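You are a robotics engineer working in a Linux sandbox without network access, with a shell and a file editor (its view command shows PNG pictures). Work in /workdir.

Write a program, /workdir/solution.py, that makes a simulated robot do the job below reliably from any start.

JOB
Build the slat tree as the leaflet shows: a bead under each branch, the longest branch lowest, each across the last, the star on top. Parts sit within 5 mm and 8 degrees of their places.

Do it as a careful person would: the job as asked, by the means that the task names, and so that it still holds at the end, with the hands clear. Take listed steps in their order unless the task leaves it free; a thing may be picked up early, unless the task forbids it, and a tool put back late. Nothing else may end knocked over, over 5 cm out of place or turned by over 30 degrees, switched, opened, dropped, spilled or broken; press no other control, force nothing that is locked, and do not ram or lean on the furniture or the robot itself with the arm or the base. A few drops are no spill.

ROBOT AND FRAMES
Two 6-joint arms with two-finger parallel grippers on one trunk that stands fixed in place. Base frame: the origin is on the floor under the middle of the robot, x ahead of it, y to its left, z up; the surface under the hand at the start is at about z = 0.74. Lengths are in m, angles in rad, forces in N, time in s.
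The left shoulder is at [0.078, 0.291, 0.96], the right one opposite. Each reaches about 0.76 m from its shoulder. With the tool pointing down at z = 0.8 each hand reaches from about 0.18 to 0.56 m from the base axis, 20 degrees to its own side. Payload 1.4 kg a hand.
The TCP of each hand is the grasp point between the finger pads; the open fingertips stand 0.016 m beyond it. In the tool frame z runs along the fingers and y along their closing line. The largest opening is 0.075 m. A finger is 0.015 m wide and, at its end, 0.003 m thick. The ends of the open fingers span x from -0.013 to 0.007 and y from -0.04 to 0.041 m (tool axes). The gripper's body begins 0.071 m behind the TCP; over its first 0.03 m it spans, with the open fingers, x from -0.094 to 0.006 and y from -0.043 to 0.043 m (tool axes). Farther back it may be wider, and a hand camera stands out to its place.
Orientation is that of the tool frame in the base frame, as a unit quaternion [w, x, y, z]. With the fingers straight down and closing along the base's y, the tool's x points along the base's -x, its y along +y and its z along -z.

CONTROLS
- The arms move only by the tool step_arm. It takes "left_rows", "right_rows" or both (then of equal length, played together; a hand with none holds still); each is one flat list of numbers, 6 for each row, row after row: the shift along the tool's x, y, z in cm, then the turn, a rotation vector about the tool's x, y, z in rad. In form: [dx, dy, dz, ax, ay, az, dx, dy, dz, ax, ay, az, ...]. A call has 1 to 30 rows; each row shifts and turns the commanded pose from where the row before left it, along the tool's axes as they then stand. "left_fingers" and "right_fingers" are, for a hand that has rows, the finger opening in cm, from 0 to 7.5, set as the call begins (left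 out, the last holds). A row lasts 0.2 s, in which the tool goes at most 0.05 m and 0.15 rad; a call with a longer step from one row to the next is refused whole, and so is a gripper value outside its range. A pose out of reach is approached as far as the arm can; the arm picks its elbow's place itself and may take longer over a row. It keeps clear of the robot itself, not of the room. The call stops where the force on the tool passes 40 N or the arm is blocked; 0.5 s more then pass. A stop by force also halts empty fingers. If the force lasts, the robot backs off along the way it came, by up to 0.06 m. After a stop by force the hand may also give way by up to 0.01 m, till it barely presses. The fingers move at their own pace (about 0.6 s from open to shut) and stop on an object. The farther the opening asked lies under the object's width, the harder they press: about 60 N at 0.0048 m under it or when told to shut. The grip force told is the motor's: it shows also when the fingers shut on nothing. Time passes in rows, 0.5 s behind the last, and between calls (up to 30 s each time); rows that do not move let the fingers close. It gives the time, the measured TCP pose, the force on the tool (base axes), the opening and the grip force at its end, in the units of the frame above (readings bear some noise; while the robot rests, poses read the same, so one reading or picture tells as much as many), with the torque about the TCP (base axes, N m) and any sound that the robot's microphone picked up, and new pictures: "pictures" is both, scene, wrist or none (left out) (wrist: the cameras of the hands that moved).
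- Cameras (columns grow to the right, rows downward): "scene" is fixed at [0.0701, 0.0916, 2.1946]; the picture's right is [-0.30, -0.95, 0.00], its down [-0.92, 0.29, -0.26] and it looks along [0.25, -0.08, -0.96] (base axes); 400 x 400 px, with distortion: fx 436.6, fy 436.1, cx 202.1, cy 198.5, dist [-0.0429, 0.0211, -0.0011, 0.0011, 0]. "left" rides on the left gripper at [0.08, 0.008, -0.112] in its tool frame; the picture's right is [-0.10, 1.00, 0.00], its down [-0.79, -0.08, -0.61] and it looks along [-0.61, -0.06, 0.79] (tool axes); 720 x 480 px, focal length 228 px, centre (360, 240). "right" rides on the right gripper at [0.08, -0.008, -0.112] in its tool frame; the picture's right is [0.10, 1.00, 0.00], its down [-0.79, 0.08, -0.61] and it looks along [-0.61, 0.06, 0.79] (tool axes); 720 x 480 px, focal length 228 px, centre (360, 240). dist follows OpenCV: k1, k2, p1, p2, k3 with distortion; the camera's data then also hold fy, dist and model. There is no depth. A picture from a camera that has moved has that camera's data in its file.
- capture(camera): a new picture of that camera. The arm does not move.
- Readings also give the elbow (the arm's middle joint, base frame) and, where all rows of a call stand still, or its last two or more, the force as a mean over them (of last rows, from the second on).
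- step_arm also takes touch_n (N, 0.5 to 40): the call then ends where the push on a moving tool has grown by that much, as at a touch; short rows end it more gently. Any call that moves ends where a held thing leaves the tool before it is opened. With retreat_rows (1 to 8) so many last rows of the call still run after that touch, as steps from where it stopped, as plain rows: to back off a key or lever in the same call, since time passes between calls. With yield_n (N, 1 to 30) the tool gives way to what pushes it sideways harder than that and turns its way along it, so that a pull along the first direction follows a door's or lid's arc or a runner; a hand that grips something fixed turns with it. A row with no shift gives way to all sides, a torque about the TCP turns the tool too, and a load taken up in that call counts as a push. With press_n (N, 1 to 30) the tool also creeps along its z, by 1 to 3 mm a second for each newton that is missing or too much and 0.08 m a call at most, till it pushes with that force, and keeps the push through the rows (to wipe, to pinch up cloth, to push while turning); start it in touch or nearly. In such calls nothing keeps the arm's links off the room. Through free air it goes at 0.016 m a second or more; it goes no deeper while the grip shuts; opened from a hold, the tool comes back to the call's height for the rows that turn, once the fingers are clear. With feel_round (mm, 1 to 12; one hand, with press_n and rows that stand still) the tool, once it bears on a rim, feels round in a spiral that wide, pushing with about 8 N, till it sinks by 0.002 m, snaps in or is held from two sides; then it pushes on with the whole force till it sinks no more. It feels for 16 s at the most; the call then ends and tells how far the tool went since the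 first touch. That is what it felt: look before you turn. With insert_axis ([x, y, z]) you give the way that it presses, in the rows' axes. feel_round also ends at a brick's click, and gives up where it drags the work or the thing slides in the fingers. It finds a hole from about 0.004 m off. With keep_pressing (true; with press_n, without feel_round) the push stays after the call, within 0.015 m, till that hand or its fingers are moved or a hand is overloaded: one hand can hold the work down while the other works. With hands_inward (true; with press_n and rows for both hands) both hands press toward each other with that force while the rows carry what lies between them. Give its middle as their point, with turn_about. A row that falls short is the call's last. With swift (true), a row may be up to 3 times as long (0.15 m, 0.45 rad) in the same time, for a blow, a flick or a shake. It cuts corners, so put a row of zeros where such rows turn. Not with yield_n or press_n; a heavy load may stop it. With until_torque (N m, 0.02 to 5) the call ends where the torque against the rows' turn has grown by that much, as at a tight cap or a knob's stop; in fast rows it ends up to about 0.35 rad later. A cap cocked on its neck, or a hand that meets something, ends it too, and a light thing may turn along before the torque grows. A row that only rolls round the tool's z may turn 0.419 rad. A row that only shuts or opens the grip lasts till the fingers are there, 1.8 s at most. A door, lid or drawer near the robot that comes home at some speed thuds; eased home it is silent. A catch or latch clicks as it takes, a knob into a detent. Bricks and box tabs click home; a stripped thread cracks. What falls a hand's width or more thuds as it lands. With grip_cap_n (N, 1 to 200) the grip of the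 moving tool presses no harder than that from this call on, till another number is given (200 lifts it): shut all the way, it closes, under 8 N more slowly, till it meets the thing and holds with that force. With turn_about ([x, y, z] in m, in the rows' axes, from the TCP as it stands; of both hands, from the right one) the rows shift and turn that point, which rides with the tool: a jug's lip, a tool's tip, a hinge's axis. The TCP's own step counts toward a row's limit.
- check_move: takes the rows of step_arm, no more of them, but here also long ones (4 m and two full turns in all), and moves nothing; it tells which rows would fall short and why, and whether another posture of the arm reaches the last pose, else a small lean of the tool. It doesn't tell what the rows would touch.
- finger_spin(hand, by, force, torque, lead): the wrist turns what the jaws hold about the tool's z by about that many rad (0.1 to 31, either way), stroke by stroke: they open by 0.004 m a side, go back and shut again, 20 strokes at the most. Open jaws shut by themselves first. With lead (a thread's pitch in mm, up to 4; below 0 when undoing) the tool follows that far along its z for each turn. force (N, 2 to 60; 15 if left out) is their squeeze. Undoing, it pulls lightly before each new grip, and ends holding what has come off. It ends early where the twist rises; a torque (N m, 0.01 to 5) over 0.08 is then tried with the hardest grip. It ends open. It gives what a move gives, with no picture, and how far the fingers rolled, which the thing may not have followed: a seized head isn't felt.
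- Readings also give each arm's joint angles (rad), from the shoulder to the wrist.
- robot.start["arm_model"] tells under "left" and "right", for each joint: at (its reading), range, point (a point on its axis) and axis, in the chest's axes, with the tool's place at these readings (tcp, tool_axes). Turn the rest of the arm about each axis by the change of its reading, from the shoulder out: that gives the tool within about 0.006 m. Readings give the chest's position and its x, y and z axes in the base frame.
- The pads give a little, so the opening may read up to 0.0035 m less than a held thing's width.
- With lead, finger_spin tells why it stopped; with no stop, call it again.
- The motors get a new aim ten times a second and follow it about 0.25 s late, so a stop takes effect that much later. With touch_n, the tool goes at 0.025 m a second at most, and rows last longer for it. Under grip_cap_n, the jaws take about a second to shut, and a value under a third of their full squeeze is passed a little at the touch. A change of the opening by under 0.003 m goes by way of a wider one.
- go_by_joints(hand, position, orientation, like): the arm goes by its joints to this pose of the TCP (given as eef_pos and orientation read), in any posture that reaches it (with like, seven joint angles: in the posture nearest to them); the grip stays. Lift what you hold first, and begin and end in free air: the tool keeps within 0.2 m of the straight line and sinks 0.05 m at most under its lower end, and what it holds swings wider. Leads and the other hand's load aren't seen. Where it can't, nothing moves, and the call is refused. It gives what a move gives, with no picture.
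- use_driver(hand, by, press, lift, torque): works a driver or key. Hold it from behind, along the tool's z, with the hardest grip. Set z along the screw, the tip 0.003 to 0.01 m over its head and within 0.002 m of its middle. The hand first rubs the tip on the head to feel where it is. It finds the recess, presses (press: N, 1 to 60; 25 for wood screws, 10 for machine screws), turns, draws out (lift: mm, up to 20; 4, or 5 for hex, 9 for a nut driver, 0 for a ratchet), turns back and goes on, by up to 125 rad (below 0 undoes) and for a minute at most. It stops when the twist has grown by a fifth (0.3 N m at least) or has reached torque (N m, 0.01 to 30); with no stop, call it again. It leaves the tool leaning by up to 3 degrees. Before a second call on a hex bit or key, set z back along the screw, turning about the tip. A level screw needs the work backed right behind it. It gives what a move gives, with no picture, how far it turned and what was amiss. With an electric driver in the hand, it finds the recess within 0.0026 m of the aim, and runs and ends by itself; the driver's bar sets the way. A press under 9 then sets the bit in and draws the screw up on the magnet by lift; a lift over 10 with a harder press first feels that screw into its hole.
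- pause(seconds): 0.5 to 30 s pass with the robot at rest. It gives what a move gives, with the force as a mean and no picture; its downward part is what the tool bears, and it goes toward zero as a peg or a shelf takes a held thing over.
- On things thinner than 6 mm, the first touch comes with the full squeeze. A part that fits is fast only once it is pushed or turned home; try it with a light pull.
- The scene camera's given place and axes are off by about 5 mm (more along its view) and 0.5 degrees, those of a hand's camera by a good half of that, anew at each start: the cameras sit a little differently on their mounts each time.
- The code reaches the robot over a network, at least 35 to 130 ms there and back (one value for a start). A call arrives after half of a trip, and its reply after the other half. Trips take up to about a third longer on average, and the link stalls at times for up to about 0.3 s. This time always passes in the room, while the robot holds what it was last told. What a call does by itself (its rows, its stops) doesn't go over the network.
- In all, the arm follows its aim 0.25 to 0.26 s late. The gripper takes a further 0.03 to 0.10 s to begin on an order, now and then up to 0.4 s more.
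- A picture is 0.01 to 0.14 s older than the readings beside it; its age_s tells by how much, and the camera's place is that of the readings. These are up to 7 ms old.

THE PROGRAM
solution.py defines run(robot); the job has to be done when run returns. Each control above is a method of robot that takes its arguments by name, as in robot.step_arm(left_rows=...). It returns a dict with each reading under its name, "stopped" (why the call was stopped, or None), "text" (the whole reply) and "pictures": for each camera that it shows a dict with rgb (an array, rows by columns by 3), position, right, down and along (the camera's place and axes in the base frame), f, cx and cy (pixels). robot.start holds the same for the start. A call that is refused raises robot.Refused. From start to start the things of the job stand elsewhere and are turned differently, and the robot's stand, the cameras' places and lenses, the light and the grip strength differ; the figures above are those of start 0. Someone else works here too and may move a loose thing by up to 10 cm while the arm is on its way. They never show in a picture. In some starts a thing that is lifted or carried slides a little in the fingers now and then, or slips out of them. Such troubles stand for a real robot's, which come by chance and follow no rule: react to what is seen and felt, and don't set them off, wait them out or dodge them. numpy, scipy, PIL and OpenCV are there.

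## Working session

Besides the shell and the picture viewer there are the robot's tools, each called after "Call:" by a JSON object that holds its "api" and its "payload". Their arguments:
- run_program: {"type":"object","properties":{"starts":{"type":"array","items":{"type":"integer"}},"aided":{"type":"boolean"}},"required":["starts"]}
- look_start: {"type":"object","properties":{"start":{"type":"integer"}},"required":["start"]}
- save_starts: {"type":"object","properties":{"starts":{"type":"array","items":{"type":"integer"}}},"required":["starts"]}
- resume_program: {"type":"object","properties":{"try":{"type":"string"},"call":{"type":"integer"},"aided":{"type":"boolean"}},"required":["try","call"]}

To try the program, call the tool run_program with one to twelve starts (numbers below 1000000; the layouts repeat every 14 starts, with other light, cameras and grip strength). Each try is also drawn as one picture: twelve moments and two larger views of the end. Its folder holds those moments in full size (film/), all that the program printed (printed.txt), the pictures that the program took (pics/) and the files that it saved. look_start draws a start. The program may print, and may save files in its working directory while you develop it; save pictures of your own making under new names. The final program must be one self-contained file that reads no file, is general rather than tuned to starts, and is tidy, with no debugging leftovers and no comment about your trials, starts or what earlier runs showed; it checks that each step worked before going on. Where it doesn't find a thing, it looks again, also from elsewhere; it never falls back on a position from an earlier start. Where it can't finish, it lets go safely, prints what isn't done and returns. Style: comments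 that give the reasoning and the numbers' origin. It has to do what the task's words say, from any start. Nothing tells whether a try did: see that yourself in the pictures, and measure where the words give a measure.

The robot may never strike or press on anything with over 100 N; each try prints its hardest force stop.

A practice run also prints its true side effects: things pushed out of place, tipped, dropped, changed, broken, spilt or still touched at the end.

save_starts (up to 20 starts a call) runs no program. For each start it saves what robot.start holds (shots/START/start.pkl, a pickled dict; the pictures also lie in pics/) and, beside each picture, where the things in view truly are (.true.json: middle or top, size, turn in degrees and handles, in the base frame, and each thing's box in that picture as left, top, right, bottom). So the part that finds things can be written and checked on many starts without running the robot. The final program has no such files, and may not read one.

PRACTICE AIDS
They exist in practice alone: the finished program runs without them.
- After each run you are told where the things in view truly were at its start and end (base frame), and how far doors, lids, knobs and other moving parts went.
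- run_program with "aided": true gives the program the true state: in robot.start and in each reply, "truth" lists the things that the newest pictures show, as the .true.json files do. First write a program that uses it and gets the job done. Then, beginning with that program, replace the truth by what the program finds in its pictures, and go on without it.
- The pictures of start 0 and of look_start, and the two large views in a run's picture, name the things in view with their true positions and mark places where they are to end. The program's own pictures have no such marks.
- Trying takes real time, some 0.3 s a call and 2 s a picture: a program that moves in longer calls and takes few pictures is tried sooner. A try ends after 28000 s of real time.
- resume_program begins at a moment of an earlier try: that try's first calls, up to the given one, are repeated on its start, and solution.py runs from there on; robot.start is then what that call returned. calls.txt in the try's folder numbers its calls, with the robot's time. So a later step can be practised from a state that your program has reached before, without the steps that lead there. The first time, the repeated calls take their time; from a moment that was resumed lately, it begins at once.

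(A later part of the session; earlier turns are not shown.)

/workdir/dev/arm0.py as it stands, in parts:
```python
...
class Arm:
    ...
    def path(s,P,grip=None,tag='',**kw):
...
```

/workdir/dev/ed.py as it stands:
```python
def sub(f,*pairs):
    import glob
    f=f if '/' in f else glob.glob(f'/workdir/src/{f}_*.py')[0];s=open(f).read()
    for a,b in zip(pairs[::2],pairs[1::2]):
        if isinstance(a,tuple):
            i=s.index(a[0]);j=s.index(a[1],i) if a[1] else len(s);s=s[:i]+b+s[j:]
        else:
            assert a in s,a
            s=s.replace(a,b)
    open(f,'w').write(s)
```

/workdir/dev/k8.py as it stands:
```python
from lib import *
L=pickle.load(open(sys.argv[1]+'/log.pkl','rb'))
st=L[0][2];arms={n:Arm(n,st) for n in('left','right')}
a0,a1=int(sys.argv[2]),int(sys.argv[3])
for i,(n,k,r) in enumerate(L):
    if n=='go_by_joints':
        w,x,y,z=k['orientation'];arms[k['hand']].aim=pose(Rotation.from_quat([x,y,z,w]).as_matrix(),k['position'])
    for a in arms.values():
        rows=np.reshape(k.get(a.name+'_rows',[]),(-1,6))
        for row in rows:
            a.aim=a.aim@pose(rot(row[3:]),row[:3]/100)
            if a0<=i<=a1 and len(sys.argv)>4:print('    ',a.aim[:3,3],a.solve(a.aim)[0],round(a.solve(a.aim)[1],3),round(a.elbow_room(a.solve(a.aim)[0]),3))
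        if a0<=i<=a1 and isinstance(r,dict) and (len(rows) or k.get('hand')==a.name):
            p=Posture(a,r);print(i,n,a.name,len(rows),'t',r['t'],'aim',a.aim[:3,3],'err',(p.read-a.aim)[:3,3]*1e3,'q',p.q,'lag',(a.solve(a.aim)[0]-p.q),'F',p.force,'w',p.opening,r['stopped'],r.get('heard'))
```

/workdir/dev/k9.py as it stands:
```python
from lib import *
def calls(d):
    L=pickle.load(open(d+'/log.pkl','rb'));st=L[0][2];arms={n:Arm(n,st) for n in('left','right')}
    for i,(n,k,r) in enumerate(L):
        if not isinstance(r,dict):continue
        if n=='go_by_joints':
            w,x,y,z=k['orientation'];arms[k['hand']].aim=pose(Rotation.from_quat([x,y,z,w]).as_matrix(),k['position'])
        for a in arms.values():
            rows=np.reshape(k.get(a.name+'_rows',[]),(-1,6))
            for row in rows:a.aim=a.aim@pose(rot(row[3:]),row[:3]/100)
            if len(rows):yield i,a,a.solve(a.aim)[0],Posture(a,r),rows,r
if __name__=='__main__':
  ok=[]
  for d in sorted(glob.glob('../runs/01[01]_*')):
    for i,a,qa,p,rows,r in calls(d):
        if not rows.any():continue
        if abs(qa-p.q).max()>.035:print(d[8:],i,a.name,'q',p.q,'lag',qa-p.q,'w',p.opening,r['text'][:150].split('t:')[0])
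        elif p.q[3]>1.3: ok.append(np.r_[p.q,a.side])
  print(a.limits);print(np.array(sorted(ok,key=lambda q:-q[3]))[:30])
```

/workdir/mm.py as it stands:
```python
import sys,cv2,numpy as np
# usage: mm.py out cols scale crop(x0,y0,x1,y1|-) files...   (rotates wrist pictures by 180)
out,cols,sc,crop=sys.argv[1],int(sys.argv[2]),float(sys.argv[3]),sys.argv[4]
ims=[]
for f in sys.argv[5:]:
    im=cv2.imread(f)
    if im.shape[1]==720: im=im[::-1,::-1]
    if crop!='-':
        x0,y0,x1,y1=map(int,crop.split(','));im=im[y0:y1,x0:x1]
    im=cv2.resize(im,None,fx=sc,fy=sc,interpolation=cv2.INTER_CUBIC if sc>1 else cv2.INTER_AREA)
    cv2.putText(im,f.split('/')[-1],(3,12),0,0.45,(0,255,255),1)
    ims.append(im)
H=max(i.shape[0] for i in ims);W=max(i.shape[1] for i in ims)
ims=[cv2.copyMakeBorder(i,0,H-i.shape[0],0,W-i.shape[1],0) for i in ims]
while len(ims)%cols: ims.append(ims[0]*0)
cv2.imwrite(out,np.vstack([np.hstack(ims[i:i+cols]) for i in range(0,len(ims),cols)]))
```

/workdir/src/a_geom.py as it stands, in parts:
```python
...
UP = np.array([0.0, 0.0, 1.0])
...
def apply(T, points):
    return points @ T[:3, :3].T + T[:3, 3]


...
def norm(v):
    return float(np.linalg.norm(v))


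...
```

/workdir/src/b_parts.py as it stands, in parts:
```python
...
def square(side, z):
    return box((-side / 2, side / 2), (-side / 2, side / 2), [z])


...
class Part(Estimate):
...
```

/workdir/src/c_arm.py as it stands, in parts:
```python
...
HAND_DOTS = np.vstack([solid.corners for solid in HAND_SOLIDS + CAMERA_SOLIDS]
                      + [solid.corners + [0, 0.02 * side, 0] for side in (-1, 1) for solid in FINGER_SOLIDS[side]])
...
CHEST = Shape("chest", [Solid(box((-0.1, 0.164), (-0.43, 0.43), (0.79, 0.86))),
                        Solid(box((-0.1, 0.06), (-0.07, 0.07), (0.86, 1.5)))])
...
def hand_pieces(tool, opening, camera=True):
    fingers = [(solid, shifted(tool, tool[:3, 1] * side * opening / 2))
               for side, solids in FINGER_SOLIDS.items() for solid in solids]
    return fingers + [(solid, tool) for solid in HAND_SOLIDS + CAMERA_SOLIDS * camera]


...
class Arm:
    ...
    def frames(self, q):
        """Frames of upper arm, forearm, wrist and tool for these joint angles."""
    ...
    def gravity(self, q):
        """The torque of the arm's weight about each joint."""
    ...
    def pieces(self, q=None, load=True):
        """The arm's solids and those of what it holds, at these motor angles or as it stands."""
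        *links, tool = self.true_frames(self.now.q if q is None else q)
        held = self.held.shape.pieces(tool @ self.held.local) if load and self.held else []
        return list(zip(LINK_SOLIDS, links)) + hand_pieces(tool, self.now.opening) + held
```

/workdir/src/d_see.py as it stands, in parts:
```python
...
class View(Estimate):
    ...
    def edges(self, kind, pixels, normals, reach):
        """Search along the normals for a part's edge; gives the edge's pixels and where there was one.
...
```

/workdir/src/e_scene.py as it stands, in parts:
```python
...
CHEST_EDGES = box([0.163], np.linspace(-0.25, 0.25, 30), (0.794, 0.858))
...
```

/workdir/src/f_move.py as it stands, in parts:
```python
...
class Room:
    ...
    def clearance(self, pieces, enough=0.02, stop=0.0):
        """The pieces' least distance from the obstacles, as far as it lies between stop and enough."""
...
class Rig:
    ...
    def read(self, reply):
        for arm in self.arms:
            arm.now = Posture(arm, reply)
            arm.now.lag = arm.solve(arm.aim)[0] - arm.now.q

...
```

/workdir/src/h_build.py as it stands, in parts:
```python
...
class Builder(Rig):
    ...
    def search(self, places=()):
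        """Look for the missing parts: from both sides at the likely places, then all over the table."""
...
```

```bash
cd /workdir; python3 - <<'E'
import sys;sys.path.insert(0,'dev')
from ed import sub
sub('c',("        upper, fore, _, tool = self.frames(q)\n        spine","    def pieces(self, q=None"),
'''        upper, fore, _, tool = self.frames(q)
        hand = apply(tool, HAND_DOTS)
        spine = np.vstack([np.linspace(self.foot - 0.08 * UP, self.foot, 3), np.linspace(upper[:3, 3], fore[:3, 3], 9)])
        # It keeps about 7 mm from the shelf and 55 mm from the axes of the arm's foot and upper arm.
        return min(CHEST.solids[0].clearance(hand) - 0.007, cdist(hand, spine).min() - 0.055)

''',
("HAND_DOTS = ","# The robot's own chest"),"",
"class Posture:",'''HAND_DOTS = np.vstack([apply(T, np.vstack([s.corners, s.dots[::4]])) for s, T in hand_pieces(np.eye(4), 0.06)])


class Posture:''')
sub('a',"from scipy.spatial.transform","from scipy.spatial.distance import cdist\nfrom scipy.spatial.transform")
sub('e',("CHEST_EDGES =","CELL ="),"","Part(CHEST, edges.near(np.eye(4), CHEST_EDGES, 35, 0))","Part(CHEST, np.eye(4))",
"def near(self, T, points, xs, ys):","def near(self, T, points):","within so many mm and a degree","within 4 mm and a degree","range(-xs, xs + 1), range(-ys, ys + 1)","range(-4, 5), range(-4, 5)","points, 4, 4)","points)","TRAY_EDGES, 4, 4)","TRAY_EDGES)")
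E
grep -v '\] tree\|settle' runs/011_start25/log.txt | cut -c1-200 | sed -n 1,45p;  grep '\] tree' runs/011_start25/log.txt | cut -c1-260 | sed -n 8,18p
```

```text
[24 16s] take trunk right -15.0 1.0389
[27 16s] before trunk 0.93/251 d[-11.5  -0.1   0.1] tilt 90.0/90 yaw 179.7/-90 z0.749
[29 16s] width 0.0085 0.01
[31 16s] held trunk 0.96/175 d[-10.9   1.3   0.7] tilt 88.7/91 yaw 178.9/-90 z0.789
[31 16s] in hand 1 [ 0.   -0.92 -0.04] [-0.04  0.77  0.17]
[31 16s] mount trunk 0.8184
[35 17s] off 0.02 [-1.84 -0.63 -0.7 ] [ 0.24 -0.15 -0.17] [ 5.  -0.6 -1.4]
[37 17s] off 0.007 [-0.66 -1.22 -1.31] [ 0.09 -0.16  0.05] [-0.6 -1.2  4.2]
[39 17s] off 0.007 [ 1.34 -2.97  0.  ] [-0.36 -0.39 -0.31] [ 0.2 -0.1 -4.9]
[41 17s] off 0.007 [ 1.27 -2.22  0.6 ] [-0.03 -0.27 -0.34] [-2.6 -1.8 -0.4]
[43 17s] off 0.007 [-1.01  0.13 -0.92] [ 0.16  0.2  -0.06] [ 1.2 -1.2  2.7]
[45 17s] off -0.012 [ 0.11  0.07 -0.69] [ 0.03 -0.33 -0.01] [-2.3 -1.   2.9]
[46 17s] down 0.0 [-0.37  1.02  0.1 ] [-2.5 -3.8  9.5]
[49 22s] take bead left 42.0 1.1952
[53 23s] before bead 0.89/62 d[-9.1 -1.2  0.2] tilt 0.0/0 yaw 95.7/-63 z0.748
[58 23s] width 0.0239 0.027
[60 23s] held bead 0.93/56 d[-6.4 -3.3  0.2] tilt 1.6/1 yaw 96.3/-59 z0.782
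[60 23s] in hand 1 [-0.44  6.74  0.8 ] [ 1.07 -1.28 -0.98]
[60 26s] put bead 0.8355
[63 26s] held bead 0.91/58 d[-7.9 -0.6 -0.4] tilt 1.5/2 yaw 143.0/-13 z0.825
[63 26s] in hand 1 [ 1.05  0.24 -1.77] [-1.15  0.87  1.04]
[66 29s] take bead left 58.0 0.6729
[69 29s] before bead 0.88/32 d[-10.5  -0.8   0.2] tilt 0.0/0 yaw 143.6/-12 z0.784
[74 29s] width 0.0236 0.027
[76 29s] held bead 0.93/48 d[-11.2  -0.2   1. ] tilt 1.0/1 yaw 142.7/-10 z0.809
[76 29s] in hand 1 [ 0.55  4.36 -1.01] [-0.21 -1.54  0.38]
[76 29s] mount bead 0.5415
[82 30s] off 0.02 [8.45 2.56 6.6 ] [0.43 0.09 0.3 ] [-3.8  7.7 -2.2]
[84 30s] off 0.007 [7.57 1.32 2.47] [-0.42  1.08  0.16] [ 5.1 -8.6  1.9]
[86 30s] off 0.007 [6.98 1.08 2.65] [ 0.33 -0.19  0.47] [ 5.2 -8.4  1.9]
[88 30s] off 0.007 [7.89 1.37 3.91] [-0.21 -0.32  0.65] [ 4.3 -7.9  1.1]
[90 30s] off 0.007 [8.88 2.77 4.07] [-0.73  0.1   0.68] [ 4.3 -8.7  2.9]
[92 30s] off 0.007 [9.1  2.27 4.58] [-1.29  0.1   0.43] [ 3.9 -6.1  2.5]
[94 30s] off 0.007 [6.1  2.82 5.96] [0.48 0.37 0.11] [-2.   4.9 -0.1]
[96 31s] off 0.007 [7.36 1.39 2.08] [-0.09  0.48  0.46] [ 5.2 -8.3  2.4]
[98 31s] off -0.012 [10.52  4.37 12.01] [-3.52 -0.94  0.66] [ 5.2 -7.   2.1]
[99 31s] MISHAP the bead did not go on
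[100 31s] held bead 0.94/48 d[-10.7  -0.4   0.3] tilt 0.9/1 yaw 135.8/-17 z1.018
[100 31s] in hand 1 [-0.14  0.03  0.09] [ 0.12 -0.29 -0.19]
[100 31s] mount bead 0.5115
[103 31s] off 0.02 [ 4.52 -4.45  1.21] [1.42 0.74 0.6 ] [ 0.5 -0.8 -1.6]
[105 31s] off 0.007 [7.97 2.25 2.73] [ 0.38 -0.03  0.56] [ 5.3 -9.   2.3]
[107 31s] off 0.007 [9.81 3.94 3.19] [-0.25 -0.33  0.21] [ 5.8 -7.5  2.3]
[109 31s] off 0.007 [7.61 0.72 6.36] [-0.76 -0.46  0.28] [ 4.9 -5.   2.3]
[111 31s] off 0.007 [7.4  0.47 6.63] [-0.95 -0.45  0.46] [-1.   3.9 -3.6]
[82 30s] tree stand 0.63/202 d[-11.1   0.1   0.4] tilt 0.0/0 yaw 150.5/63 z0.758 | trunk 0.97/244 d[-10.6   0.5   0.7] tilt 0.1/0 yaw 60.5/-28 z0.866 | bead 0.94/65 d[-10.3  -0.   -0.2] tilt 0.5/1 yaw 135.8/-17 z1.02
[84 30s] tree stand 0.61/202 d[-10.8   0.4   0.6] tilt 0.1/0 yaw 150.5/63 z0.758 | trunk 0.97/268 d[-10.7   0.4   1.1] tilt 0.1/0 yaw 60.5/-28 z0.866 | bead 0.95/64 d[-10.2  -0.3   0. ] tilt 1.1/1 yaw 135.7/-17 z1.003
[86 30s] tree stand 0.62/202 d[-10.7   0.4   0.7] tilt 0.1/0 yaw 150.5/63 z0.758 | trunk 0.97/266 d[-10.5   0.5   1.3] tilt 0.1/0 yaw 60.5/-28 z0.866 | bead 0.94/65 d[-10.8  -0.6   0.5] tilt 0.5/0 yaw 136.0/-17 z1.003
[88 30s] tree stand 0.61/202 d[-10.7   0.5   0.6] tilt 0.0/0 yaw 150.5/63 z0.758 | trunk 0.97/263 d[-9.7  1.3  1.3] tilt 0.1/0 yaw 60.5/-28 z0.866 | bead 0.90/66 d[-8.8  0.8  0.7] tilt 0.4/1 yaw 136.2/-17 z1.004
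[90 30s] tree stand 0.60/205 d[-10.5   0.7   0.7] tilt 0.1/0 yaw 150.6/63 z0.758 | trunk 0.97/261 d[-9.6  1.3  1.4] tilt 0.1/0 yaw 60.6/-28 z0.866 | bead 0.92/64 d[-9.9  0.   0.9] tilt 0.7/1 yaw 136.2/-17 z1.004
[92 30s] tree stand 0.61/202 d[-10.9   0.4   0.6] tilt 0.0/0 yaw 150.6/63 z0.758 | trunk 0.96/263 d[-10.8   0.1   1.1] tilt 0.0/0 yaw 60.6/-28 z0.866 | bead 0.90/66 d[-9.7 -1.4  1.2] tilt 1.3/1 yaw 136.0/-17 z1.004
[94 30s] tree stand 0.64/203 d[-11.3  -0.3   0.4] tilt 0.0/0 yaw 150.6/63 z0.758 | trunk 0.97/266 d[-11.1  -0.3   0.5] tilt 0.1/0 yaw 60.6/-28 z0.866 | bead 0.94/65 d[-10.8  -0.5  -0.1] tilt 0.6/1 yaw 135.7/-17 z1.006
[96 31s] tree stand 0.61/205 d[-10.7   0.4   0.6] tilt 0.0/0 yaw 150.6/63 z0.758 | trunk 0.97/268 d[-9.7  1.   1.1] tilt 0.0/0 yaw 60.6/-28 z0.866 | bead 0.93/66 d[-9.3  0.3  0.7] tilt 0.5/1 yaw 136.1/-17 z1.002
[98 31s] tree stand 0.66/202 d[-11.4  -0.5   0.5] tilt 0.1/0 yaw 150.6/63 z0.758 | trunk 0.98/254 d[-10.6   0.1   0.7] tilt 1.6/2 yaw 60.6/-27 z0.866 | bead 0.95/57 d[-11.1  -0.3   0.1] tilt 2.1/2 yaw 136.3/-17 z0.993
[103 31s] tree stand 0.89/66 d[-7.2  1.9  0.4] tilt 0.0/0 yaw 150.6/63 z0.758 | trunk 0.98/244 d[-7.4  1.1  0.1] tilt 0.2/0 yaw 60.6/-27 z0.867 | bead 0.96/67 d[-7.7  0.8  0.8] tilt 1.8/2 yaw 121.2/-32 z1.014
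[105 31s] tree stand 0.92/66 d[-7.   2.2  0.3] tilt 0.0/0 yaw 150.6/63 z0.758 | trunk 0.98/260 d[-7.1  1.6  0.1] tilt 0.3/0 yaw 60.6/-27 z0.867 | bead 0.95/66 d[-8.1  1.2  0.3] tilt 0.6/0 yaw 121.2/-32 z1.003
```

```bash
cd /workdir/dev; python3 k8.py ../runs/011_start25 77 88 | cut -c1-260; python3 k8.py ../runs/011_start25 101 106| cut -c1-260; cd ..; ls runs/011_start25/film; python3 mm.py v1.png 2 1 - runs/011_start25/show_0086_tree.jpg
```

```text
77 step_arm right 12 t 172.9 aim [ 0.292 -0.249  1.023] err [-4.071 -2.491 -1.278] q [-0.059 -0.601  2.207  0.903  1.049 -0.587] lag [ 0.007  0.01  -0.004 -0.016 -0.008 -0.006] F [3.  0.  3.4] w 0.0216 None None
78 step_arm right 4 t 174.8 aim [ 0.292 -0.249  1.023] err [-3.371 -1.591 -1.278] q [-0.057 -0.598  2.207  0.9    1.045 -0.593] lag [ 0.005  0.008 -0.004 -0.013 -0.004 -0.   ] F [ 2.3 -1.6  3.5] w 0.075 None None
79 step_arm left 9 t 177.6 aim [ 0.288 -0.062  0.925] err [ 8.221 -0.675  4.777] q [ 0.997  0.065  2.255 -0.159  1.618  0.146] lag [ 0.014 -0.005  0.018 -0.    -0.006 -0.007] F [ 2.6 -5.3 -1. ] w 0.0236 None None
80 step_arm left 12 t 180.7 aim [ 0.377 -0.101  1.126] err [6.903 1.389 7.161] q [0.959 0.183 1.427 0.384 1.832 0.172] lag [ 0.021 -0.003  0.02   0.003  0.028  0.012] F [-4.8  6.2 -4.3] w 0.0236 None None
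81 step_arm left 9 t 183.2 aim [ 0.374 -0.192  1.052] err [7.351 6.513 4.302] q [1.027 0.474 1.283 0.313 1.783 0.257] lag [ 0.017  0.001  0.021 -0.028  0.003  0.013] F [-5.1  8.1 -3.2] w 0.0236 None None
82 step_arm left 1 t 184.0 aim [ 0.374 -0.192  1.052] err [7.351 6.313 4.502] q [1.028 0.475 1.281 0.314 1.784 0.258] lag [ 0.016 -0.     0.023 -0.03   0.003  0.013] F [-3.8  7.7 -2.2] w 0.0236 None None
82 step_arm right 1 t 184.0 aim [ 0.292 -0.249  1.023] err [-3.571 -1.491 -1.578] q [-0.059 -0.599  2.209  0.899  1.042 -0.594] lag [ 0.007  0.009 -0.006 -0.012 -0.001  0.002] F [ 0.9 -1.7  1.7] w 0.075 None None
83 step_arm left 7 t 186.1 aim [ 0.374 -0.189  1.041] err [ 6.85   2.545 -0.108] q [1.028 0.469 1.359 0.236 1.78  0.261] lag [ 0.016 -0.013  0.028 -0.026  0.017  0.015] F [ 6.1 -7.8  2.7] w 0.0236 None None
84 step_arm left 1 t 187.0 aim [ 0.374 -0.189  1.041] err [ 6.75   2.445 -0.008] q [1.029 0.469 1.359 0.236 1.781 0.263] lag [ 0.016 -0.013  0.028 -0.026  0.016  0.013] F [ 5.1 -8.6  1.9] w 0.0236 None None
84 step_arm right 1 t 187.0 aim [ 0.292 -0.249  1.023] err [-3.571 -1.491 -1.578] q [-0.059 -0.599  2.209  0.899  1.042 -0.594] lag [ 0.007  0.009 -0.006 -0.012 -0.001  0.002] F [ 0.2 -0.6  0.7] w 0.075 None None
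85 step_arm left 3 t 188.3 aim [ 0.374 -0.188  1.041] err [ 5.55   1.377 -0.637] q [1.036 0.468 1.363 0.231 1.798 0.258] lag [ 0.014 -0.015  0.031 -0.03   0.015 -0.006] F [ 4.5 -7.2  2.4] w 0.0236 None None
86 step_arm left 1 t 189.2 aim [ 0.374 -0.188  1.041] err [5.75  1.577 0.163] q [1.035 0.466 1.365 0.229 1.799 0.257] lag [ 0.014 -0.013  0.03  -0.028  0.014 -0.004] F [ 5.2 -8.4  1.9] w 0.0236 None None
86 step_arm right 1 t 189.2 aim [ 0.292 -0.249  1.023] err [-3.571 -1.491 -1.678] q [-0.059 -0.599  2.209  0.899  1.042 -0.594] lag [ 0.007  0.009 -0.006 -0.012 -0.001  0.002] F [1.8 0.1 2.1] w 0.075 None None
87 step_arm left 3 t 190.6 aim [ 0.373 -0.189  1.041] err [8.006 3.401 0.88 ] q [1.03  0.463 1.366 0.229 1.79  0.259] lag [ 0.016 -0.013  0.031 -0.029  0.007  0.014] F [ 4.7 -9.1  1.1] w 0.0236 None None
88 step_arm left 1 t 191.5 aim [ 0.373 -0.189  1.041] err [8.306 3.601 0.88 ] q [1.029 0.463 1.367 0.228 1.79  0.263] lag [ 0.017 -0.012  0.03  -0.028  0.007  0.01 ] F [ 4.3 -7.9  1.1] w 0.0236 None None
88 step_arm right 1 t 191.5 aim [ 0.292 -0.249  1.023] err [-3.571 -1.391 -1.678] q [-0.058 -0.599  2.209  0.899  1.042 -0.594] lag [ 0.006  0.009 -0.006 -0.012 -0.001  0.001] F [ 0.6 -0.8  0.4] w 0.075 None None
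101 step_arm right 7 t 211.1 aim [ 0.33  -0.269  1.088] err [-0.381 -0.862 -1.216] q [-0.251 -0.208  1.701  1.341  0.734 -1.155] lag [-0.004  0.008 -0.008  0.013 -0.016 -0.019] F [-2.7  4.2 -4.6] w 0.075 None None
102 step_arm left 8 t 213.4 aim [ 0.375 -0.196  1.053] err [ 6.717  3.454 -1.233] q [0.976 0.499 1.256 0.317 1.532 0.079] lag [ 0.013 -0.013  0.024 -0.025 -0.002 -0.011] F [-0.6  0.7 -2.3] w 0.0236 None None
103 step_arm left 1 t 214.2 aim [ 0.375 -0.196  1.053] err [ 6.517  3.354 -0.933] q [0.976 0.497 1.258 0.314 1.532 0.076] lag [ 0.012 -0.011  0.022 -0.023 -0.002 -0.008] F [ 0.5 -0.8 -1.6] w 0.0236 None None
103 step_arm right 1 t 214.2 aim [ 0.33  -0.269  1.088] err [-0.981 -0.462 -1.416] q [-0.252 -0.209  1.704  1.343  0.731 -1.161] lag [-0.004  0.01  -0.011  0.012 -0.012 -0.013] F [-2.5  2.7 -3.4] w 0.075 None None
104 step_arm left 6 t 216.3 aim [ 0.377 -0.188  1.041] err [ 6.463  3.476 -1.007] q [0.96  0.458 1.385 0.203 1.515 0.069] lag [ 0.012 -0.011  0.022 -0.025 -0.002 -0.005] F [ 5.  -8.6  1.6] w 0.0236 None None
105 step_arm left 1 t 217.1 aim [ 0.377 -0.188  1.041] err [ 6.863  3.176 -0.107] q [0.96  0.458 1.384 0.201 1.517 0.069] lag [ 0.012 -0.011  0.024 -0.024 -0.004 -0.005] F [ 5.3 -9.   2.3] w 0.0236 None None
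105 step_arm right 1 t 217.1 aim [ 0.33  -0.269  1.088] err [-0.881 -0.562 -1.316] q [-0.252 -0.209  1.703  1.344  0.73  -1.162] lag [-0.003  0.009 -0.01   0.011 -0.012 -0.013] F [-1.4  2.2 -2.4] w 0.075 None None
106 step_arm left 3 t 218.5 aim [ 0.376 -0.188  1.041] err [7.518 3.169 0.023] q [0.96  0.455 1.389 0.195 1.51  0.069] lag [ 0.014 -0.014  0.031 -0.03   0.003  0.006] F [ 6.6 -8.   1.5] w 0.0236 None None
00_0s.png
01_19s.png
02_46s.png
03_76s.png
04_96s.png
05_127s.png
06_152s.png
07_191s.png
08_226s.png
09_267s.png
10_331s.png
11_376s.png
```

View /workdir/runs/011_start25/show_0086_tree.jpg

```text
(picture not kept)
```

```bash
cd /workdir/dev; cat > k10.py <<'E'
from k9 import *
np.set_printoptions(formatter={'float':lambda x:'%5.1f'%x})
for d in sorted(glob.glob('../runs/011_*')):
    rec={'left':[],'right':[]};last={}
    for i,a,qa,p,rows,r in calls(d):
        if rows.any() and a in last and abs(qa-p.q).max()<.05:rec[a.name].append((p.q,qa-p.q,p.q-last[a],a.gravity(p.q)))
        last[a]=p.q
    for n,R in rec.items():
        if len(R)<30:continue
        q,lag,dq,tq=map(np.array,zip(*R));co=[];sd=[]
        for j in range(6):
            A=np.c_[np.tanh(dq[:,j]/.003),np.ones(len(q)),q[:,j]-q[:,j].mean()];c=np.linalg.lstsq(A,lag[:,j],rcond=None)[0];co.append(c*1e3);sd.append((lag[:,j]-A@c).std()*1e3)
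        co=np.array(co);print(d[-7:],n[0],len(R),'fr',co[:,0],'bias',co[:,1],'slope',co[:,2],'sd',np.array(sd))
E
python3 k10.py; python3 k8.py ../runs/011_start25 50 76 | grep left | cut -c1-220
```

```text
start16 l 90 fr [  0.2   5.3   3.4  10.0   8.1   9.0] bias [  1.8  -5.1  12.3 -10.9   1.1  -1.5] slope [  3.1  -3.3 -19.4  -3.3   2.0   0.9] sd [  2.4   7.2   9.8  10.1   6.5   4.3]
start16 r 68 fr [  0.5   3.1   2.2  10.9   7.2  11.2] bias [  1.7  -1.1   0.4   0.2   1.2   0.5] slope [  3.0   0.2   1.8  -1.9   6.0   1.7] sd [  2.3   3.9   3.7   6.1   3.4   3.6]
start19 l 80 fr [  0.6   4.8   1.8   9.4   8.2  10.0] bias [ -0.5  -0.4   3.7  -1.3  -1.1  -0.7] slope [ -0.7   1.1  -1.7   2.6   0.6   2.8] sd [  2.3   5.3   8.1  10.1   6.2   4.8]
start19 r 57 fr [  0.7   3.6   2.4  10.8   6.1   7.6] bias [  0.5   1.6  -3.0  -0.8  -0.6   0.0] slope [ -1.4   1.4  -2.0  -3.4  -0.9   1.7] sd [  2.5   3.9   6.0   8.2   5.0   4.2]
start21 l 131 fr [  0.9   4.0   1.9   8.8   8.3  11.7] bias [  1.3   2.0  -5.3   2.9  -2.5   0.5] slope [ -2.5   3.3   6.3  -5.6   0.8  -1.0] sd [  2.8   4.4   6.9   9.1   5.1   5.3]
start21 r 179 fr [  1.2   4.5   1.9  10.2  10.2   8.2] bias [  0.8   3.1  -2.4  -0.4   0.3   1.3] slope [ -0.9  -2.1   2.1   2.7  -3.1   1.5] sd [  2.4   4.5   6.1   8.5   7.7   4.2]
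start24 l 137 fr [  0.6   4.3   2.0   9.6   8.7   7.9] bias [ -0.3   4.1  -6.8   1.3  -1.8  -0.0] slope [ -2.2   3.0   5.7   0.1   0.6  -0.3] sd [  2.3   4.6   7.3   8.9   8.3   5.5]
start24 r 150 fr [  0.9   4.7   1.4  10.6   9.8  10.6] bias [ -2.1   0.7   0.2   0.4  -4.2  -1.5] slope [ -1.2   1.3  -0.5  -0.4   2.7   1.5] sd [  2.4   4.4   5.4   6.9   4.9   4.6]
start25 l 96 fr [ -0.2   5.6   3.0   8.4   8.0   9.0] bias [ 11.9  -3.1  17.1 -11.6   7.6   2.6] slope [ 11.6   6.8 -20.5   5.5  11.7   4.2] sd [  3.2   6.2   8.3   9.3   5.9   4.3]
start25 r 30 fr [  1.6   3.2   2.9   6.5   7.2   9.3] bias [  2.1   1.8  -4.4   0.6   1.9   1.7] slope [ -2.2  -4.3   1.7  -1.5  -5.4   0.1] sd [  2.5   3.8   4.3   8.8   7.4   6.4]
51 step_arm left 9 t 121.7 aim [ 0.226 -0.171  0.811] err [4.797 2.846 5.788] q [ 1.161  0.59   1.938 -0.185  1.356 -0.14 ] lag [ 0.017  0.016  0.001 -0.019  0.021  0.017] F [0.3 1.1 3.8] w 0.075 None None
52 step_arm left 4 t 123.4 aim [ 0.226 -0.171  0.811] err [5.697 2.346 5.988] q [ 1.161  0.591  1.937 -0.188  1.36  -0.139] lag [ 0.017  0.015  0.002 -0.017  0.017  0.016] F [-2.8  6.2  1.6] w 0.0491 None None
53 step_arm left 1 t 124.2 aim [ 0.226 -0.171  0.811] err [5.697 2.246 5.988] q [ 1.161  0.591  1.937 -0.188  1.36  -0.139] lag [ 0.016  0.015  0.003 -0.017  0.017  0.016] F [-2.5  5.9  1.9] w 0.0491 None None
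54 step_arm left 9 t 126.7 aim [ 0.228 -0.191  0.778] err [6.784 0.778 5.85 ] q [ 1.177  0.735  1.847 -0.248  1.374 -0.127] lag [ 0.015  0.011  0.01  -0.021  0.013  0.015] F [0.2 0.4 3.5] w 0.0491 None None
55 step_arm left 3 t 128.0 aim [ 0.227 -0.19   0.776] err [6.309 1.107 4.48 ] q [ 1.177  0.737  1.857 -0.258  1.374 -0.126] lag [ 0.015  0.009  0.004 -0.011  0.013  0.014] F [-0.4  5.6  2.5] w 0.0491 None None
56 step_arm left 3 t 129.2 aim [ 0.227 -0.189  0.776] err [ 5.845 -0.635  5.743] q [ 1.179  0.737  1.852 -0.255  1.373 -0.125] lag [ 0.013  0.009  0.009 -0.012  0.014  0.013] F [-0.4  2.3  2.4] w 0.0491 None None
57 step_arm left 3 t 130.5 aim [ 0.227 -0.19   0.776] err [6.609 0.107 5.68 ] q [ 1.178  0.736  1.853 -0.256  1.376 -0.124] lag [ 0.014  0.01   0.008 -0.013  0.011  0.012] F [ 1.6 -1.5  1. ] w 0.0491 None None
58 step_arm left 4 t 132.2 aim [ 0.227 -0.19   0.776] err [6.409 1.007 4.88 ] q [ 1.177  0.736  1.857 -0.257  1.374 -0.124] lag [ 0.015  0.01   0.004 -0.011  0.012  0.012] F [0.6 0.  0.7] w 0.0239 None None
59 step_arm left 8 t 134.4 aim [ 0.225 -0.169  0.811] err [ 7.63  -1.349  4.468] q [ 1.164  0.6    1.921 -0.178  1.371 -0.131] lag [ 0.012  0.003  0.008  0.003 -0.005 -0.007] F [ 2.1 -6.1 -3.5] w 0.0239 None None
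60 step_arm left 1 t 135.3 aim [ 0.225 -0.169  0.811] err [ 7.63  -0.949  4.268] q [ 1.164  0.6    1.92  -0.175  1.371 -0.132] lag [ 0.012  0.003  0.009 -0.001 -0.006 -0.006] F [ 2.6 -6.1 -4.9] w 0.0239 None None
61 step_arm left 12 t 142.1 aim [ 0.294 -0.187  0.952] err [ 5.154 -0.694  2.076] q [1.154 0.416 1.72  0.013 1.777 0.29 ] lag [ 0.014 -0.003  0.008  0.005  0.021  0.015] F [ 0.9  0.3 -4.7] w 0.0238 None None
62 step_arm left 8 t 144.4 aim [ 0.315 -0.16   0.85 ] err [ 5.755 -1.391  5.796] q [1.122 0.622 1.664 0.121 1.894 0.45 ] lag [0.013 0.005 0.009 0.004 0.018 0.019] F [-1.7  5.6  1.6] w 0.0238 None None
63 step_arm left 1 t 145.3 aim [ 0.315 -0.16   0.85 ] err [ 5.555 -1.391  5.896] q [1.123 0.622 1.662 0.123 1.898 0.455] lag [0.012 0.005 0.01  0.001 0.015 0.015] F [-3.2  7.   0.5] w 0.0238 None None
64 step_arm left 9 t 147.8 aim [ 0.328 -0.174  0.815] err [7.432 2.515 5.076] q [1.097 0.731 1.649 0.001 1.869 0.451] lag [ 0.014  0.005  0.015 -0.022 -0.001  0.002] F [-1.6  3.6  1.8] w 0.0238 None None
65 step_arm left 4 t 149.4 aim [ 0.328 -0.174  0.815] err [7.832 2.015 4.776] q [ 1.097  0.733  1.649 -0.004  1.87   0.453] lag [ 0.014  0.003  0.015 -0.017 -0.001  0.001] F [-2.2  4.   2.1] w 0.0489 None None
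66 step_arm left 8 t 151.7 aim [ 0.322 -0.158  0.851] err [ 7.208 -1.326  2.756] q [1.099 0.628 1.672 0.091 1.875 0.458] lag [ 0.016 -0.007  0.021 -0.005  0.019  0.016] F [ 3.8 -7.4 -1.5] w 0.0489 None None
67 step_arm left 7 t 156.4 aim [ 0.323 -0.165  0.87 ] err [ 4.603  1.968 -1.435] q [ 1.133  0.549  1.966 -0.416  1.95   0.392] lag [ 0.015 -0.003  0.013 -0.025  0.017 -0.005] F [ 3.5 -6.  -3.3] w 0.0489 None None
68 step_arm left 3 t 157.8 aim [ 0.317 -0.154  0.842] err [5.573 0.523 4.93 ] q [ 1.149  0.581  2.016 -0.481  1.998  0.39 ] lag [ 0.018  0.011  0.01  -0.019  0.026  0.   ] F [ 0.8 -0.4  3.5] w 0.0489 None None
69 step_arm left 1 t 158.6 aim [ 0.317 -0.154  0.842] err [5.573 0.823 4.53 ] q [ 1.15   0.581  2.019 -0.486  1.999  0.389] lag [ 0.018  0.011  0.007 -0.014  0.024  0.001] F [-1.   1.5  3.8] w 0.0489 None None
70 step_arm left 8 t 161.1 aim [ 0.33  -0.168  0.815] err [5.481 1.548 5.527] q [ 1.137  0.705  1.941 -0.54   1.998  0.379] lag [ 0.015  0.014  0.005 -0.018  0.014 -0.004] F [-1.7  4.6  4. ] w 0.0489 None None
71 step_arm left 3 t 162.4 aim [ 0.329 -0.167  0.813] err [ 6.691 -0.769  7.294] q [ 1.138  0.708  1.937 -0.54   1.998  0.378] lag [ 0.014  0.012  0.014 -0.018  0.013  0.006] F [0.  0.9 2.7] w 0.0489 None None
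72 step_arm left 3 t 163.7 aim [ 0.329 -0.167  0.813] err [6.535 0.501 5.739] q [ 1.138  0.709  1.94  -0.54   1.999  0.384] lag [ 0.014  0.01   0.012 -0.018  0.012  0.01 ] F [-0.4  2.4  3. ] w 0.0489 None None
73 step_arm left 3 t 164.9 aim [ 0.329 -0.167  0.813] err [ 7.335 -0.099  6.139] q [ 1.137  0.71   1.937 -0.539  1.999  0.388] lag [ 0.016  0.009  0.015 -0.019  0.013  0.007] F [ 0.9 -0.5  3.2] w 0.0489 None None
74 step_arm left 4 t 166.6 aim [ 0.329 -0.167  0.813] err [ 7.635 -0.099  6.239] q [ 1.136  0.711  1.938 -0.544  2.     0.386] lag [ 0.016  0.008  0.014 -0.014  0.012  0.009] F [0.1 1.3 3.3] w 0.0236 None None
75 step_arm left 8 t 168.8 aim [ 0.311 -0.152  0.842] err [ 6.641 -2.222  3.18 ] q [ 1.16   0.582  2.02  -0.482  2.005  0.396] lag [ 0.017 -0.002  0.012  0.006  0.027  0.015] F [ 3.4 -5.  -3.5] w 0.0236 None None
76 step_arm left 1 t 169.7 aim [ 0.311 -0.152  0.842] err [ 6.841 -1.922  3.08 ] q [ 1.159  0.582  2.02  -0.48   2.006  0.395] lag [ 0.017 -0.002  0.013  0.004  0.025  0.016] F [ 2.5 -5.1 -3.7] w 0.0236 None None
```

```bash
cd /workdir/dev; cat > s2.py <<'E'
import re,glob,sys,numpy as np
np.set_printoptions(precision=2,suppress=True,linewidth=190)
for d in sorted(glob.glob(f'../runs/{sys.argv[1]}_*')):
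    S=[];G=[];prev=''
    for l in open(d+'/log.txt'):
        m=re.search(r'\] off (\S+) \[(.*?)\]',l)
        if m:
            if m[1]=='0.02':S.append([])
            if float(m[1])>0:S[-1].append(np.array(m[2].split(),float))
        m=re.search(r'\] settle \[(.*?)\]',l)
        if m:
            if 'settle' not in prev:G.append([])
            G[-1].append(np.array(m[1].split(),float))
        prev=l
    if len(S)<2:continue
    r=lambda X:np.sqrt(np.mean(np.square(X),0))
    P=np.array([np.r_[s[0][:2],s[1][:2]] for s in S if len(s)>1]);Q=np.array([np.r_[a[:2],b[:2]] for s in S for a,b in zip(s[1:],s[2:])]).reshape(-1,4)
    print(d[8:],len(S),'tries',np.mean([len(s)-1 for s in S]).round(1),'arr',r([s[0] for s in S]),'1st',r([s[1] for s in S if len(s)>1]),'last',r([s[-1] for s in S]),'reg',((P[:,:2]*P[:,2:]).sum()/(P[:,:2]**2).sum()).round(2),((Q[:,:2]*Q[:,2:]).sum()/(Q[:,:2]**2).sum()).round(2),'| settle',np.mean([len(g) for g in G]).round(1),r([g[0] for g in G]),r([g[-1] for g in G]))
E
python3 s2.py 011; cd ..; grep -B14 'MISHAP' runs/011_start24/log.txt | grep -v settle | cut -c1-250 | sed 's/stand.*| trunk/trunk/' | tail -32
```

```text
011_start16 7 tries 3.6 arr [2.84 2.86 3.48] 1st [2.01 0.85 1.52] last [1.61 0.5  2.12] reg 0.37 0.86 | settle 1.6 [0.87 1.54 2.65] [0.92 0.98 1.81]
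011_start19 4 tries 3.2 arr [0.69 2.39 1.42] 1st [1.75 1.5  2.39] last [0.55 1.09 2.14] reg 0.54 0.58 | settle 2.2 [0.75 1.9  2.09] [0.84 1.63 1.72]
011_start21 16 tries 3.2 arr [2.97 2.37 1.75] 1st [1.65 0.96 1.77] last [0.81 0.92 1.5 ] reg 0.16 0.36 | settle 2.0 [0.99 1.73 2.18] [0.62 1.47 1.16]
011_start24 19 tries 2.6 arr [1.67 4.12 1.72] 1st [1.84 1.1  1.87] last [1.03 0.9  1.72] reg 0.05 0.67 | settle 2.0 [1.75 1.05 1.34] [1.08 0.76 1.49]
011_start25 7 tries 6.6 arr [6.84 4.77 4.98] 1st [5.77 1.26 2.03] last [6.71 1.86 3.33] reg 0.49 0.98 | settle 2.3 [6.2  0.9  5.55] [5.45 0.74 4.14]
[262 46s] off 0.007 [-1.34 -0.07  0.1 ] [ 0.09  0.55 -0.07] [ 3.1 -0.2 -0.2]
[264 46s] tree trunk 0.89/158 d[-20.1   2.2   1.3] tilt 2.7/3 yaw -1.7/-92 z0.866 | branch 0.80/129 d[-19.3   2.9   0.8] tilt 3.8/4 yaw 87.4/87 z0.99
[264 46s] off -0.012 [-3.57  0.55 11.09] [-5.45 -3.39 -0.87] [ 4.6 -0.2  7.1]
[265 46s] MISHAP the 114 mm branch did not go on
--
[384 58s] tree trunk 0.90/77 d[-20.6   2.7   0.8] tilt 0.4/0 yaw -2.1/-92 z0.866 | branch 0.85/69 d[-19.6   2.6   0.2] tilt 0.5/1 yaw 87.8/-92 z0.993
[384 58s] off 0.007 [-1.91  2.04 -5.09] [ 0.31  0.6  -0.1 ] [4.6 0.3 2. ]
[386 58s] tree trunk 0.89/84 d[-21.3   2.5   0.8] tilt 0.4/0 yaw -2.2/-92 z0.866 | branch 0.85/70 d[-20.9   1.9   0.3] tilt 0.6/1 yaw 87.9/-92 z0.996
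[386 58s] off 0.007 [-2.6  -0.42 -2.01] [-0.06  0.54  0.04] [ 0.2  0.9 -2.5]
[388 58s] tree trunk 0.91/88 d[-20.1   2.7   0.6] tilt 0.4/0 yaw -2.1/-92 z0.866 | branch 0.86/70 d[-19.3   2.2  -0.1] tilt 0.8/1 yaw 88.3/-92 z0.998
[388 58s] off 0.007 [-1.8  -0.55 -0.23] [-0.3  -0.25  0.43] [-3.2 -0.2 -2.1]
[390 59s] tree trunk 0.91/85 d[-19.9   3.8   0.3] tilt 0.4/0 yaw -2.0/-92 z0.866 | branch 0.90/69 d[-18.9   4.   -0.3] tilt 0.3/1 yaw 88.0/-92 z0.997
[390 59s] off 0.007 [-2.94  0.41 -1.1 ] [ 0.16  0.24 -0.01] [-7.7  1.3 -4.2]
[392 59s] tree trunk 0.92/84 d[-19.1   4.    0.4] tilt 0.3/0 yaw -1.9/-92 z0.866 | branch 0.89/70 d[-18.5   4.2  -0.1] tilt 0.2/1 yaw 88.0/-93 z0.997
[392 59s] off 0.007 [-3.02  0.49 -1.04] [ 0.07  0.22 -0.06] [ 0.2 -1.   1.1]
[394 59s] tree trunk 0.91/84 d[-19.1   4.2   0.3] tilt 0.3/0 yaw -1.9/-92 z0.866 | branch 0.90/70 d[-18.5   4.2   0.6] tilt 0.2/1 yaw 88.0/-92 z0.996
[394 59s] off 0.007 [-3.08  1.53 -1.18] [ 0.25  0.38 -0.06] [-6.9  1.2 -2.7]
[396 60s] tree trunk 0.93/73 d[-20.1   3.2   1.1] tilt 3.7/4 yaw -1.8/-92 z0.866 | branch 0.86/72 d[-19.7   2.9   0.4] tilt 4.8/5 yaw 85.9/-94 z0.99
[396 60s] off -0.012 [-5.43  1.84 11.08] [-7.78 -3.22 -2.12] [3.2 0.3 7.9]
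[397 60s] MISHAP the 70 mm branch did not go on
[398 60s] held branch 0.93/31 d[-19.5   1.7  -0.1] tilt 3.4/4 yaw 89.0/-91 z1.01
[398 60s] in hand 1 [-0.09  0.04 -0.1 ] [-1.31  0.06  0.22]
[398 60s] mount 70 mm branch 0.2203
[401 60s] tree trunk 0.89/99 d[-18.2   3.9  -0.7] tilt 0.6/0 yaw -1.8/-92 z0.867 | branch 0.87/70 d[-18.    3.2   0.5] tilt 4.9/5 yaw 88.1/-92 z1.008
[401 60s] off 0.02 [ 3.45 -9.94 -2.25] [ 3.46  2.58 -0.06] [-8.6  1.8 -4.1]
[403 60s] tree trunk 0.91/79 d[-18.2   4.2  -0.7] tilt 0.5/0 yaw -1.6/-92 z0.867 | branch 0.86/69 d[-18.2   2.6   0.1] tilt 1.3/2 yaw 88.0/-92 z0.994
[403 60s] off 0.007 [-1.44 -0.39 -3.6 ] [ 0.6   0.43 -0.39] [ 7.7 -2.5  2.9]
[405 61s] tree trunk 0.90/79 d[-18.6   3.9  -0.9] tilt 0.5/0 yaw -1.6/-92 z0.867 | branch 0.86/69 d[-19.2   2.4   0.6] tilt 1.1/1 yaw 88.6/-92 z0.994
[405 61s] off 0.007 [-0.99  0.69 -3.06] [0.52 0.24 0.22] [ 8.6 -1.9  2.4]
[407 61s] tree trunk 0.92/73 d[-19.1   2.6   0.5] tilt 3.4/3 yaw -1.5/-92 z0.866 | branch 0.87/70 d[-19.    2.5   0.5] tilt 3.3/3 yaw 87.2/-93 z0.99
[407 61s] off -0.012 [-2.74  1.22 11.65] [-6.09 -2.73 -1.12] [ 5.6 -0.6  7.6]
[408 61s] MISHAP the 70 mm branch did not go on
```

```bash
cd /workdir/dev; cat > k11.py <<'E'
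from k9 import *
np.set_printoptions(formatter={'float':lambda x:'%5.1f'%x})
R=[]
for d in ['../runs/011_start21','../runs/011_start24','../runs/011_start19']:
    last={};pend={}
    for i,a,qa,p,rows,r in calls(d):
        if rows.any():pend[a]=pend.get(a,0)+np.linalg.norm(rows[:,:3],axis=1).sum();zmove=1;continue
        if a in last and 0<pend.get(a,0)<2.2 and p.opening<.03 and p.read[2,3]>.99:R.append((qa-last[a][0],p.q-last[a][1],qa-p.q,last[a][0]-last[a][1]))
        last[a]=qa,p.q;pend[a]=0
da,dq,lag,lag0=(np.array(x)*1e3 for x in zip(*R));print(len(R))
for j in range(6):
    u=da[:,j]+lag0[:,j];o=np.argsort(u);print(j,'aim-q0 -> dq(sd):',' '.join('%.0f>%.1f(%.1f)'%(u[k].mean(),dq[k,j].mean(),(dq[k,j]-u[k]*(abs(dq[k,j]).mean()>3)).std()) for k in np.array_split(o,11)))
E
python3 k11.py
```

```text
129
0 aim-q0 -> dq(sd): -21>-17.7(1.6) -10>-7.8(2.1) -7>-4.3(1.5) -5>-2.8(1.7) -4>-1.5(2.0) -2>-1.0(2.0) -0>0.4(1.5) 2>1.7(2.2) 3>3.4(1.6) 8>6.2(2.2) 20>17.8(1.8)
1 aim-q0 -> dq(sd): -50>-47.4(3.1) -15>-10.9(2.8) -11>-8.5(4.7) -6>-6.5(4.5) -2>-3.1(4.0) 4>-0.3(2.5) 8>2.5(3.7) 11>4.0(3.3) 16>8.2(5.0) 23>14.4(3.5) 47>38.8(3.0)
2 aim-q0 -> dq(sd): -61>-49.4(6.9) -25>-13.4(7.1) -13>-3.1(4.8) -3>2.6(4.4) 8>11.1(7.4) 19>19.1(8.2) 37>39.0(5.8) 55>54.0(4.5) 68>68.2(5.4) 77>77.6(5.3) 126>126.4(5.6)
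3 aim-q0 -> dq(sd): -124>-115.5(12.5) -88>-81.2(12.3) -76>-65.4(4.6) -61>-50.8(4.5) -42>-32.3(6.4) -30>-19.9(6.9) -21>-11.0(5.2) -13>-4.3(5.0) 9>1.2(6.4) 33>22.7(6.6) 71>57.5(5.1)
4 aim-q0 -> dq(sd): -42>-27.3(2.9) -26>-12.1(3.1) -18>-9.4(13.1) -14>-2.7(3.8) -11>-1.2(1.8) -4>0.6(2.0) 1>-0.2(1.4) 9>0.3(9.9) 15>6.3(6.0) 22>10.5(4.1) 46>39.9(6.2)
5 aim-q0 -> dq(sd): -40>-30.5(3.7) -22>-14.2(3.3) -15>-6.6(3.7) -11>-3.1(2.5) -7>-1.5(2.2) -1>-0.6(1.7) 5>1.1(1.4) 9>2.4(2.2) 14>7.6(3.3) 19>11.5(2.8) 30>22.5(3.4)
```

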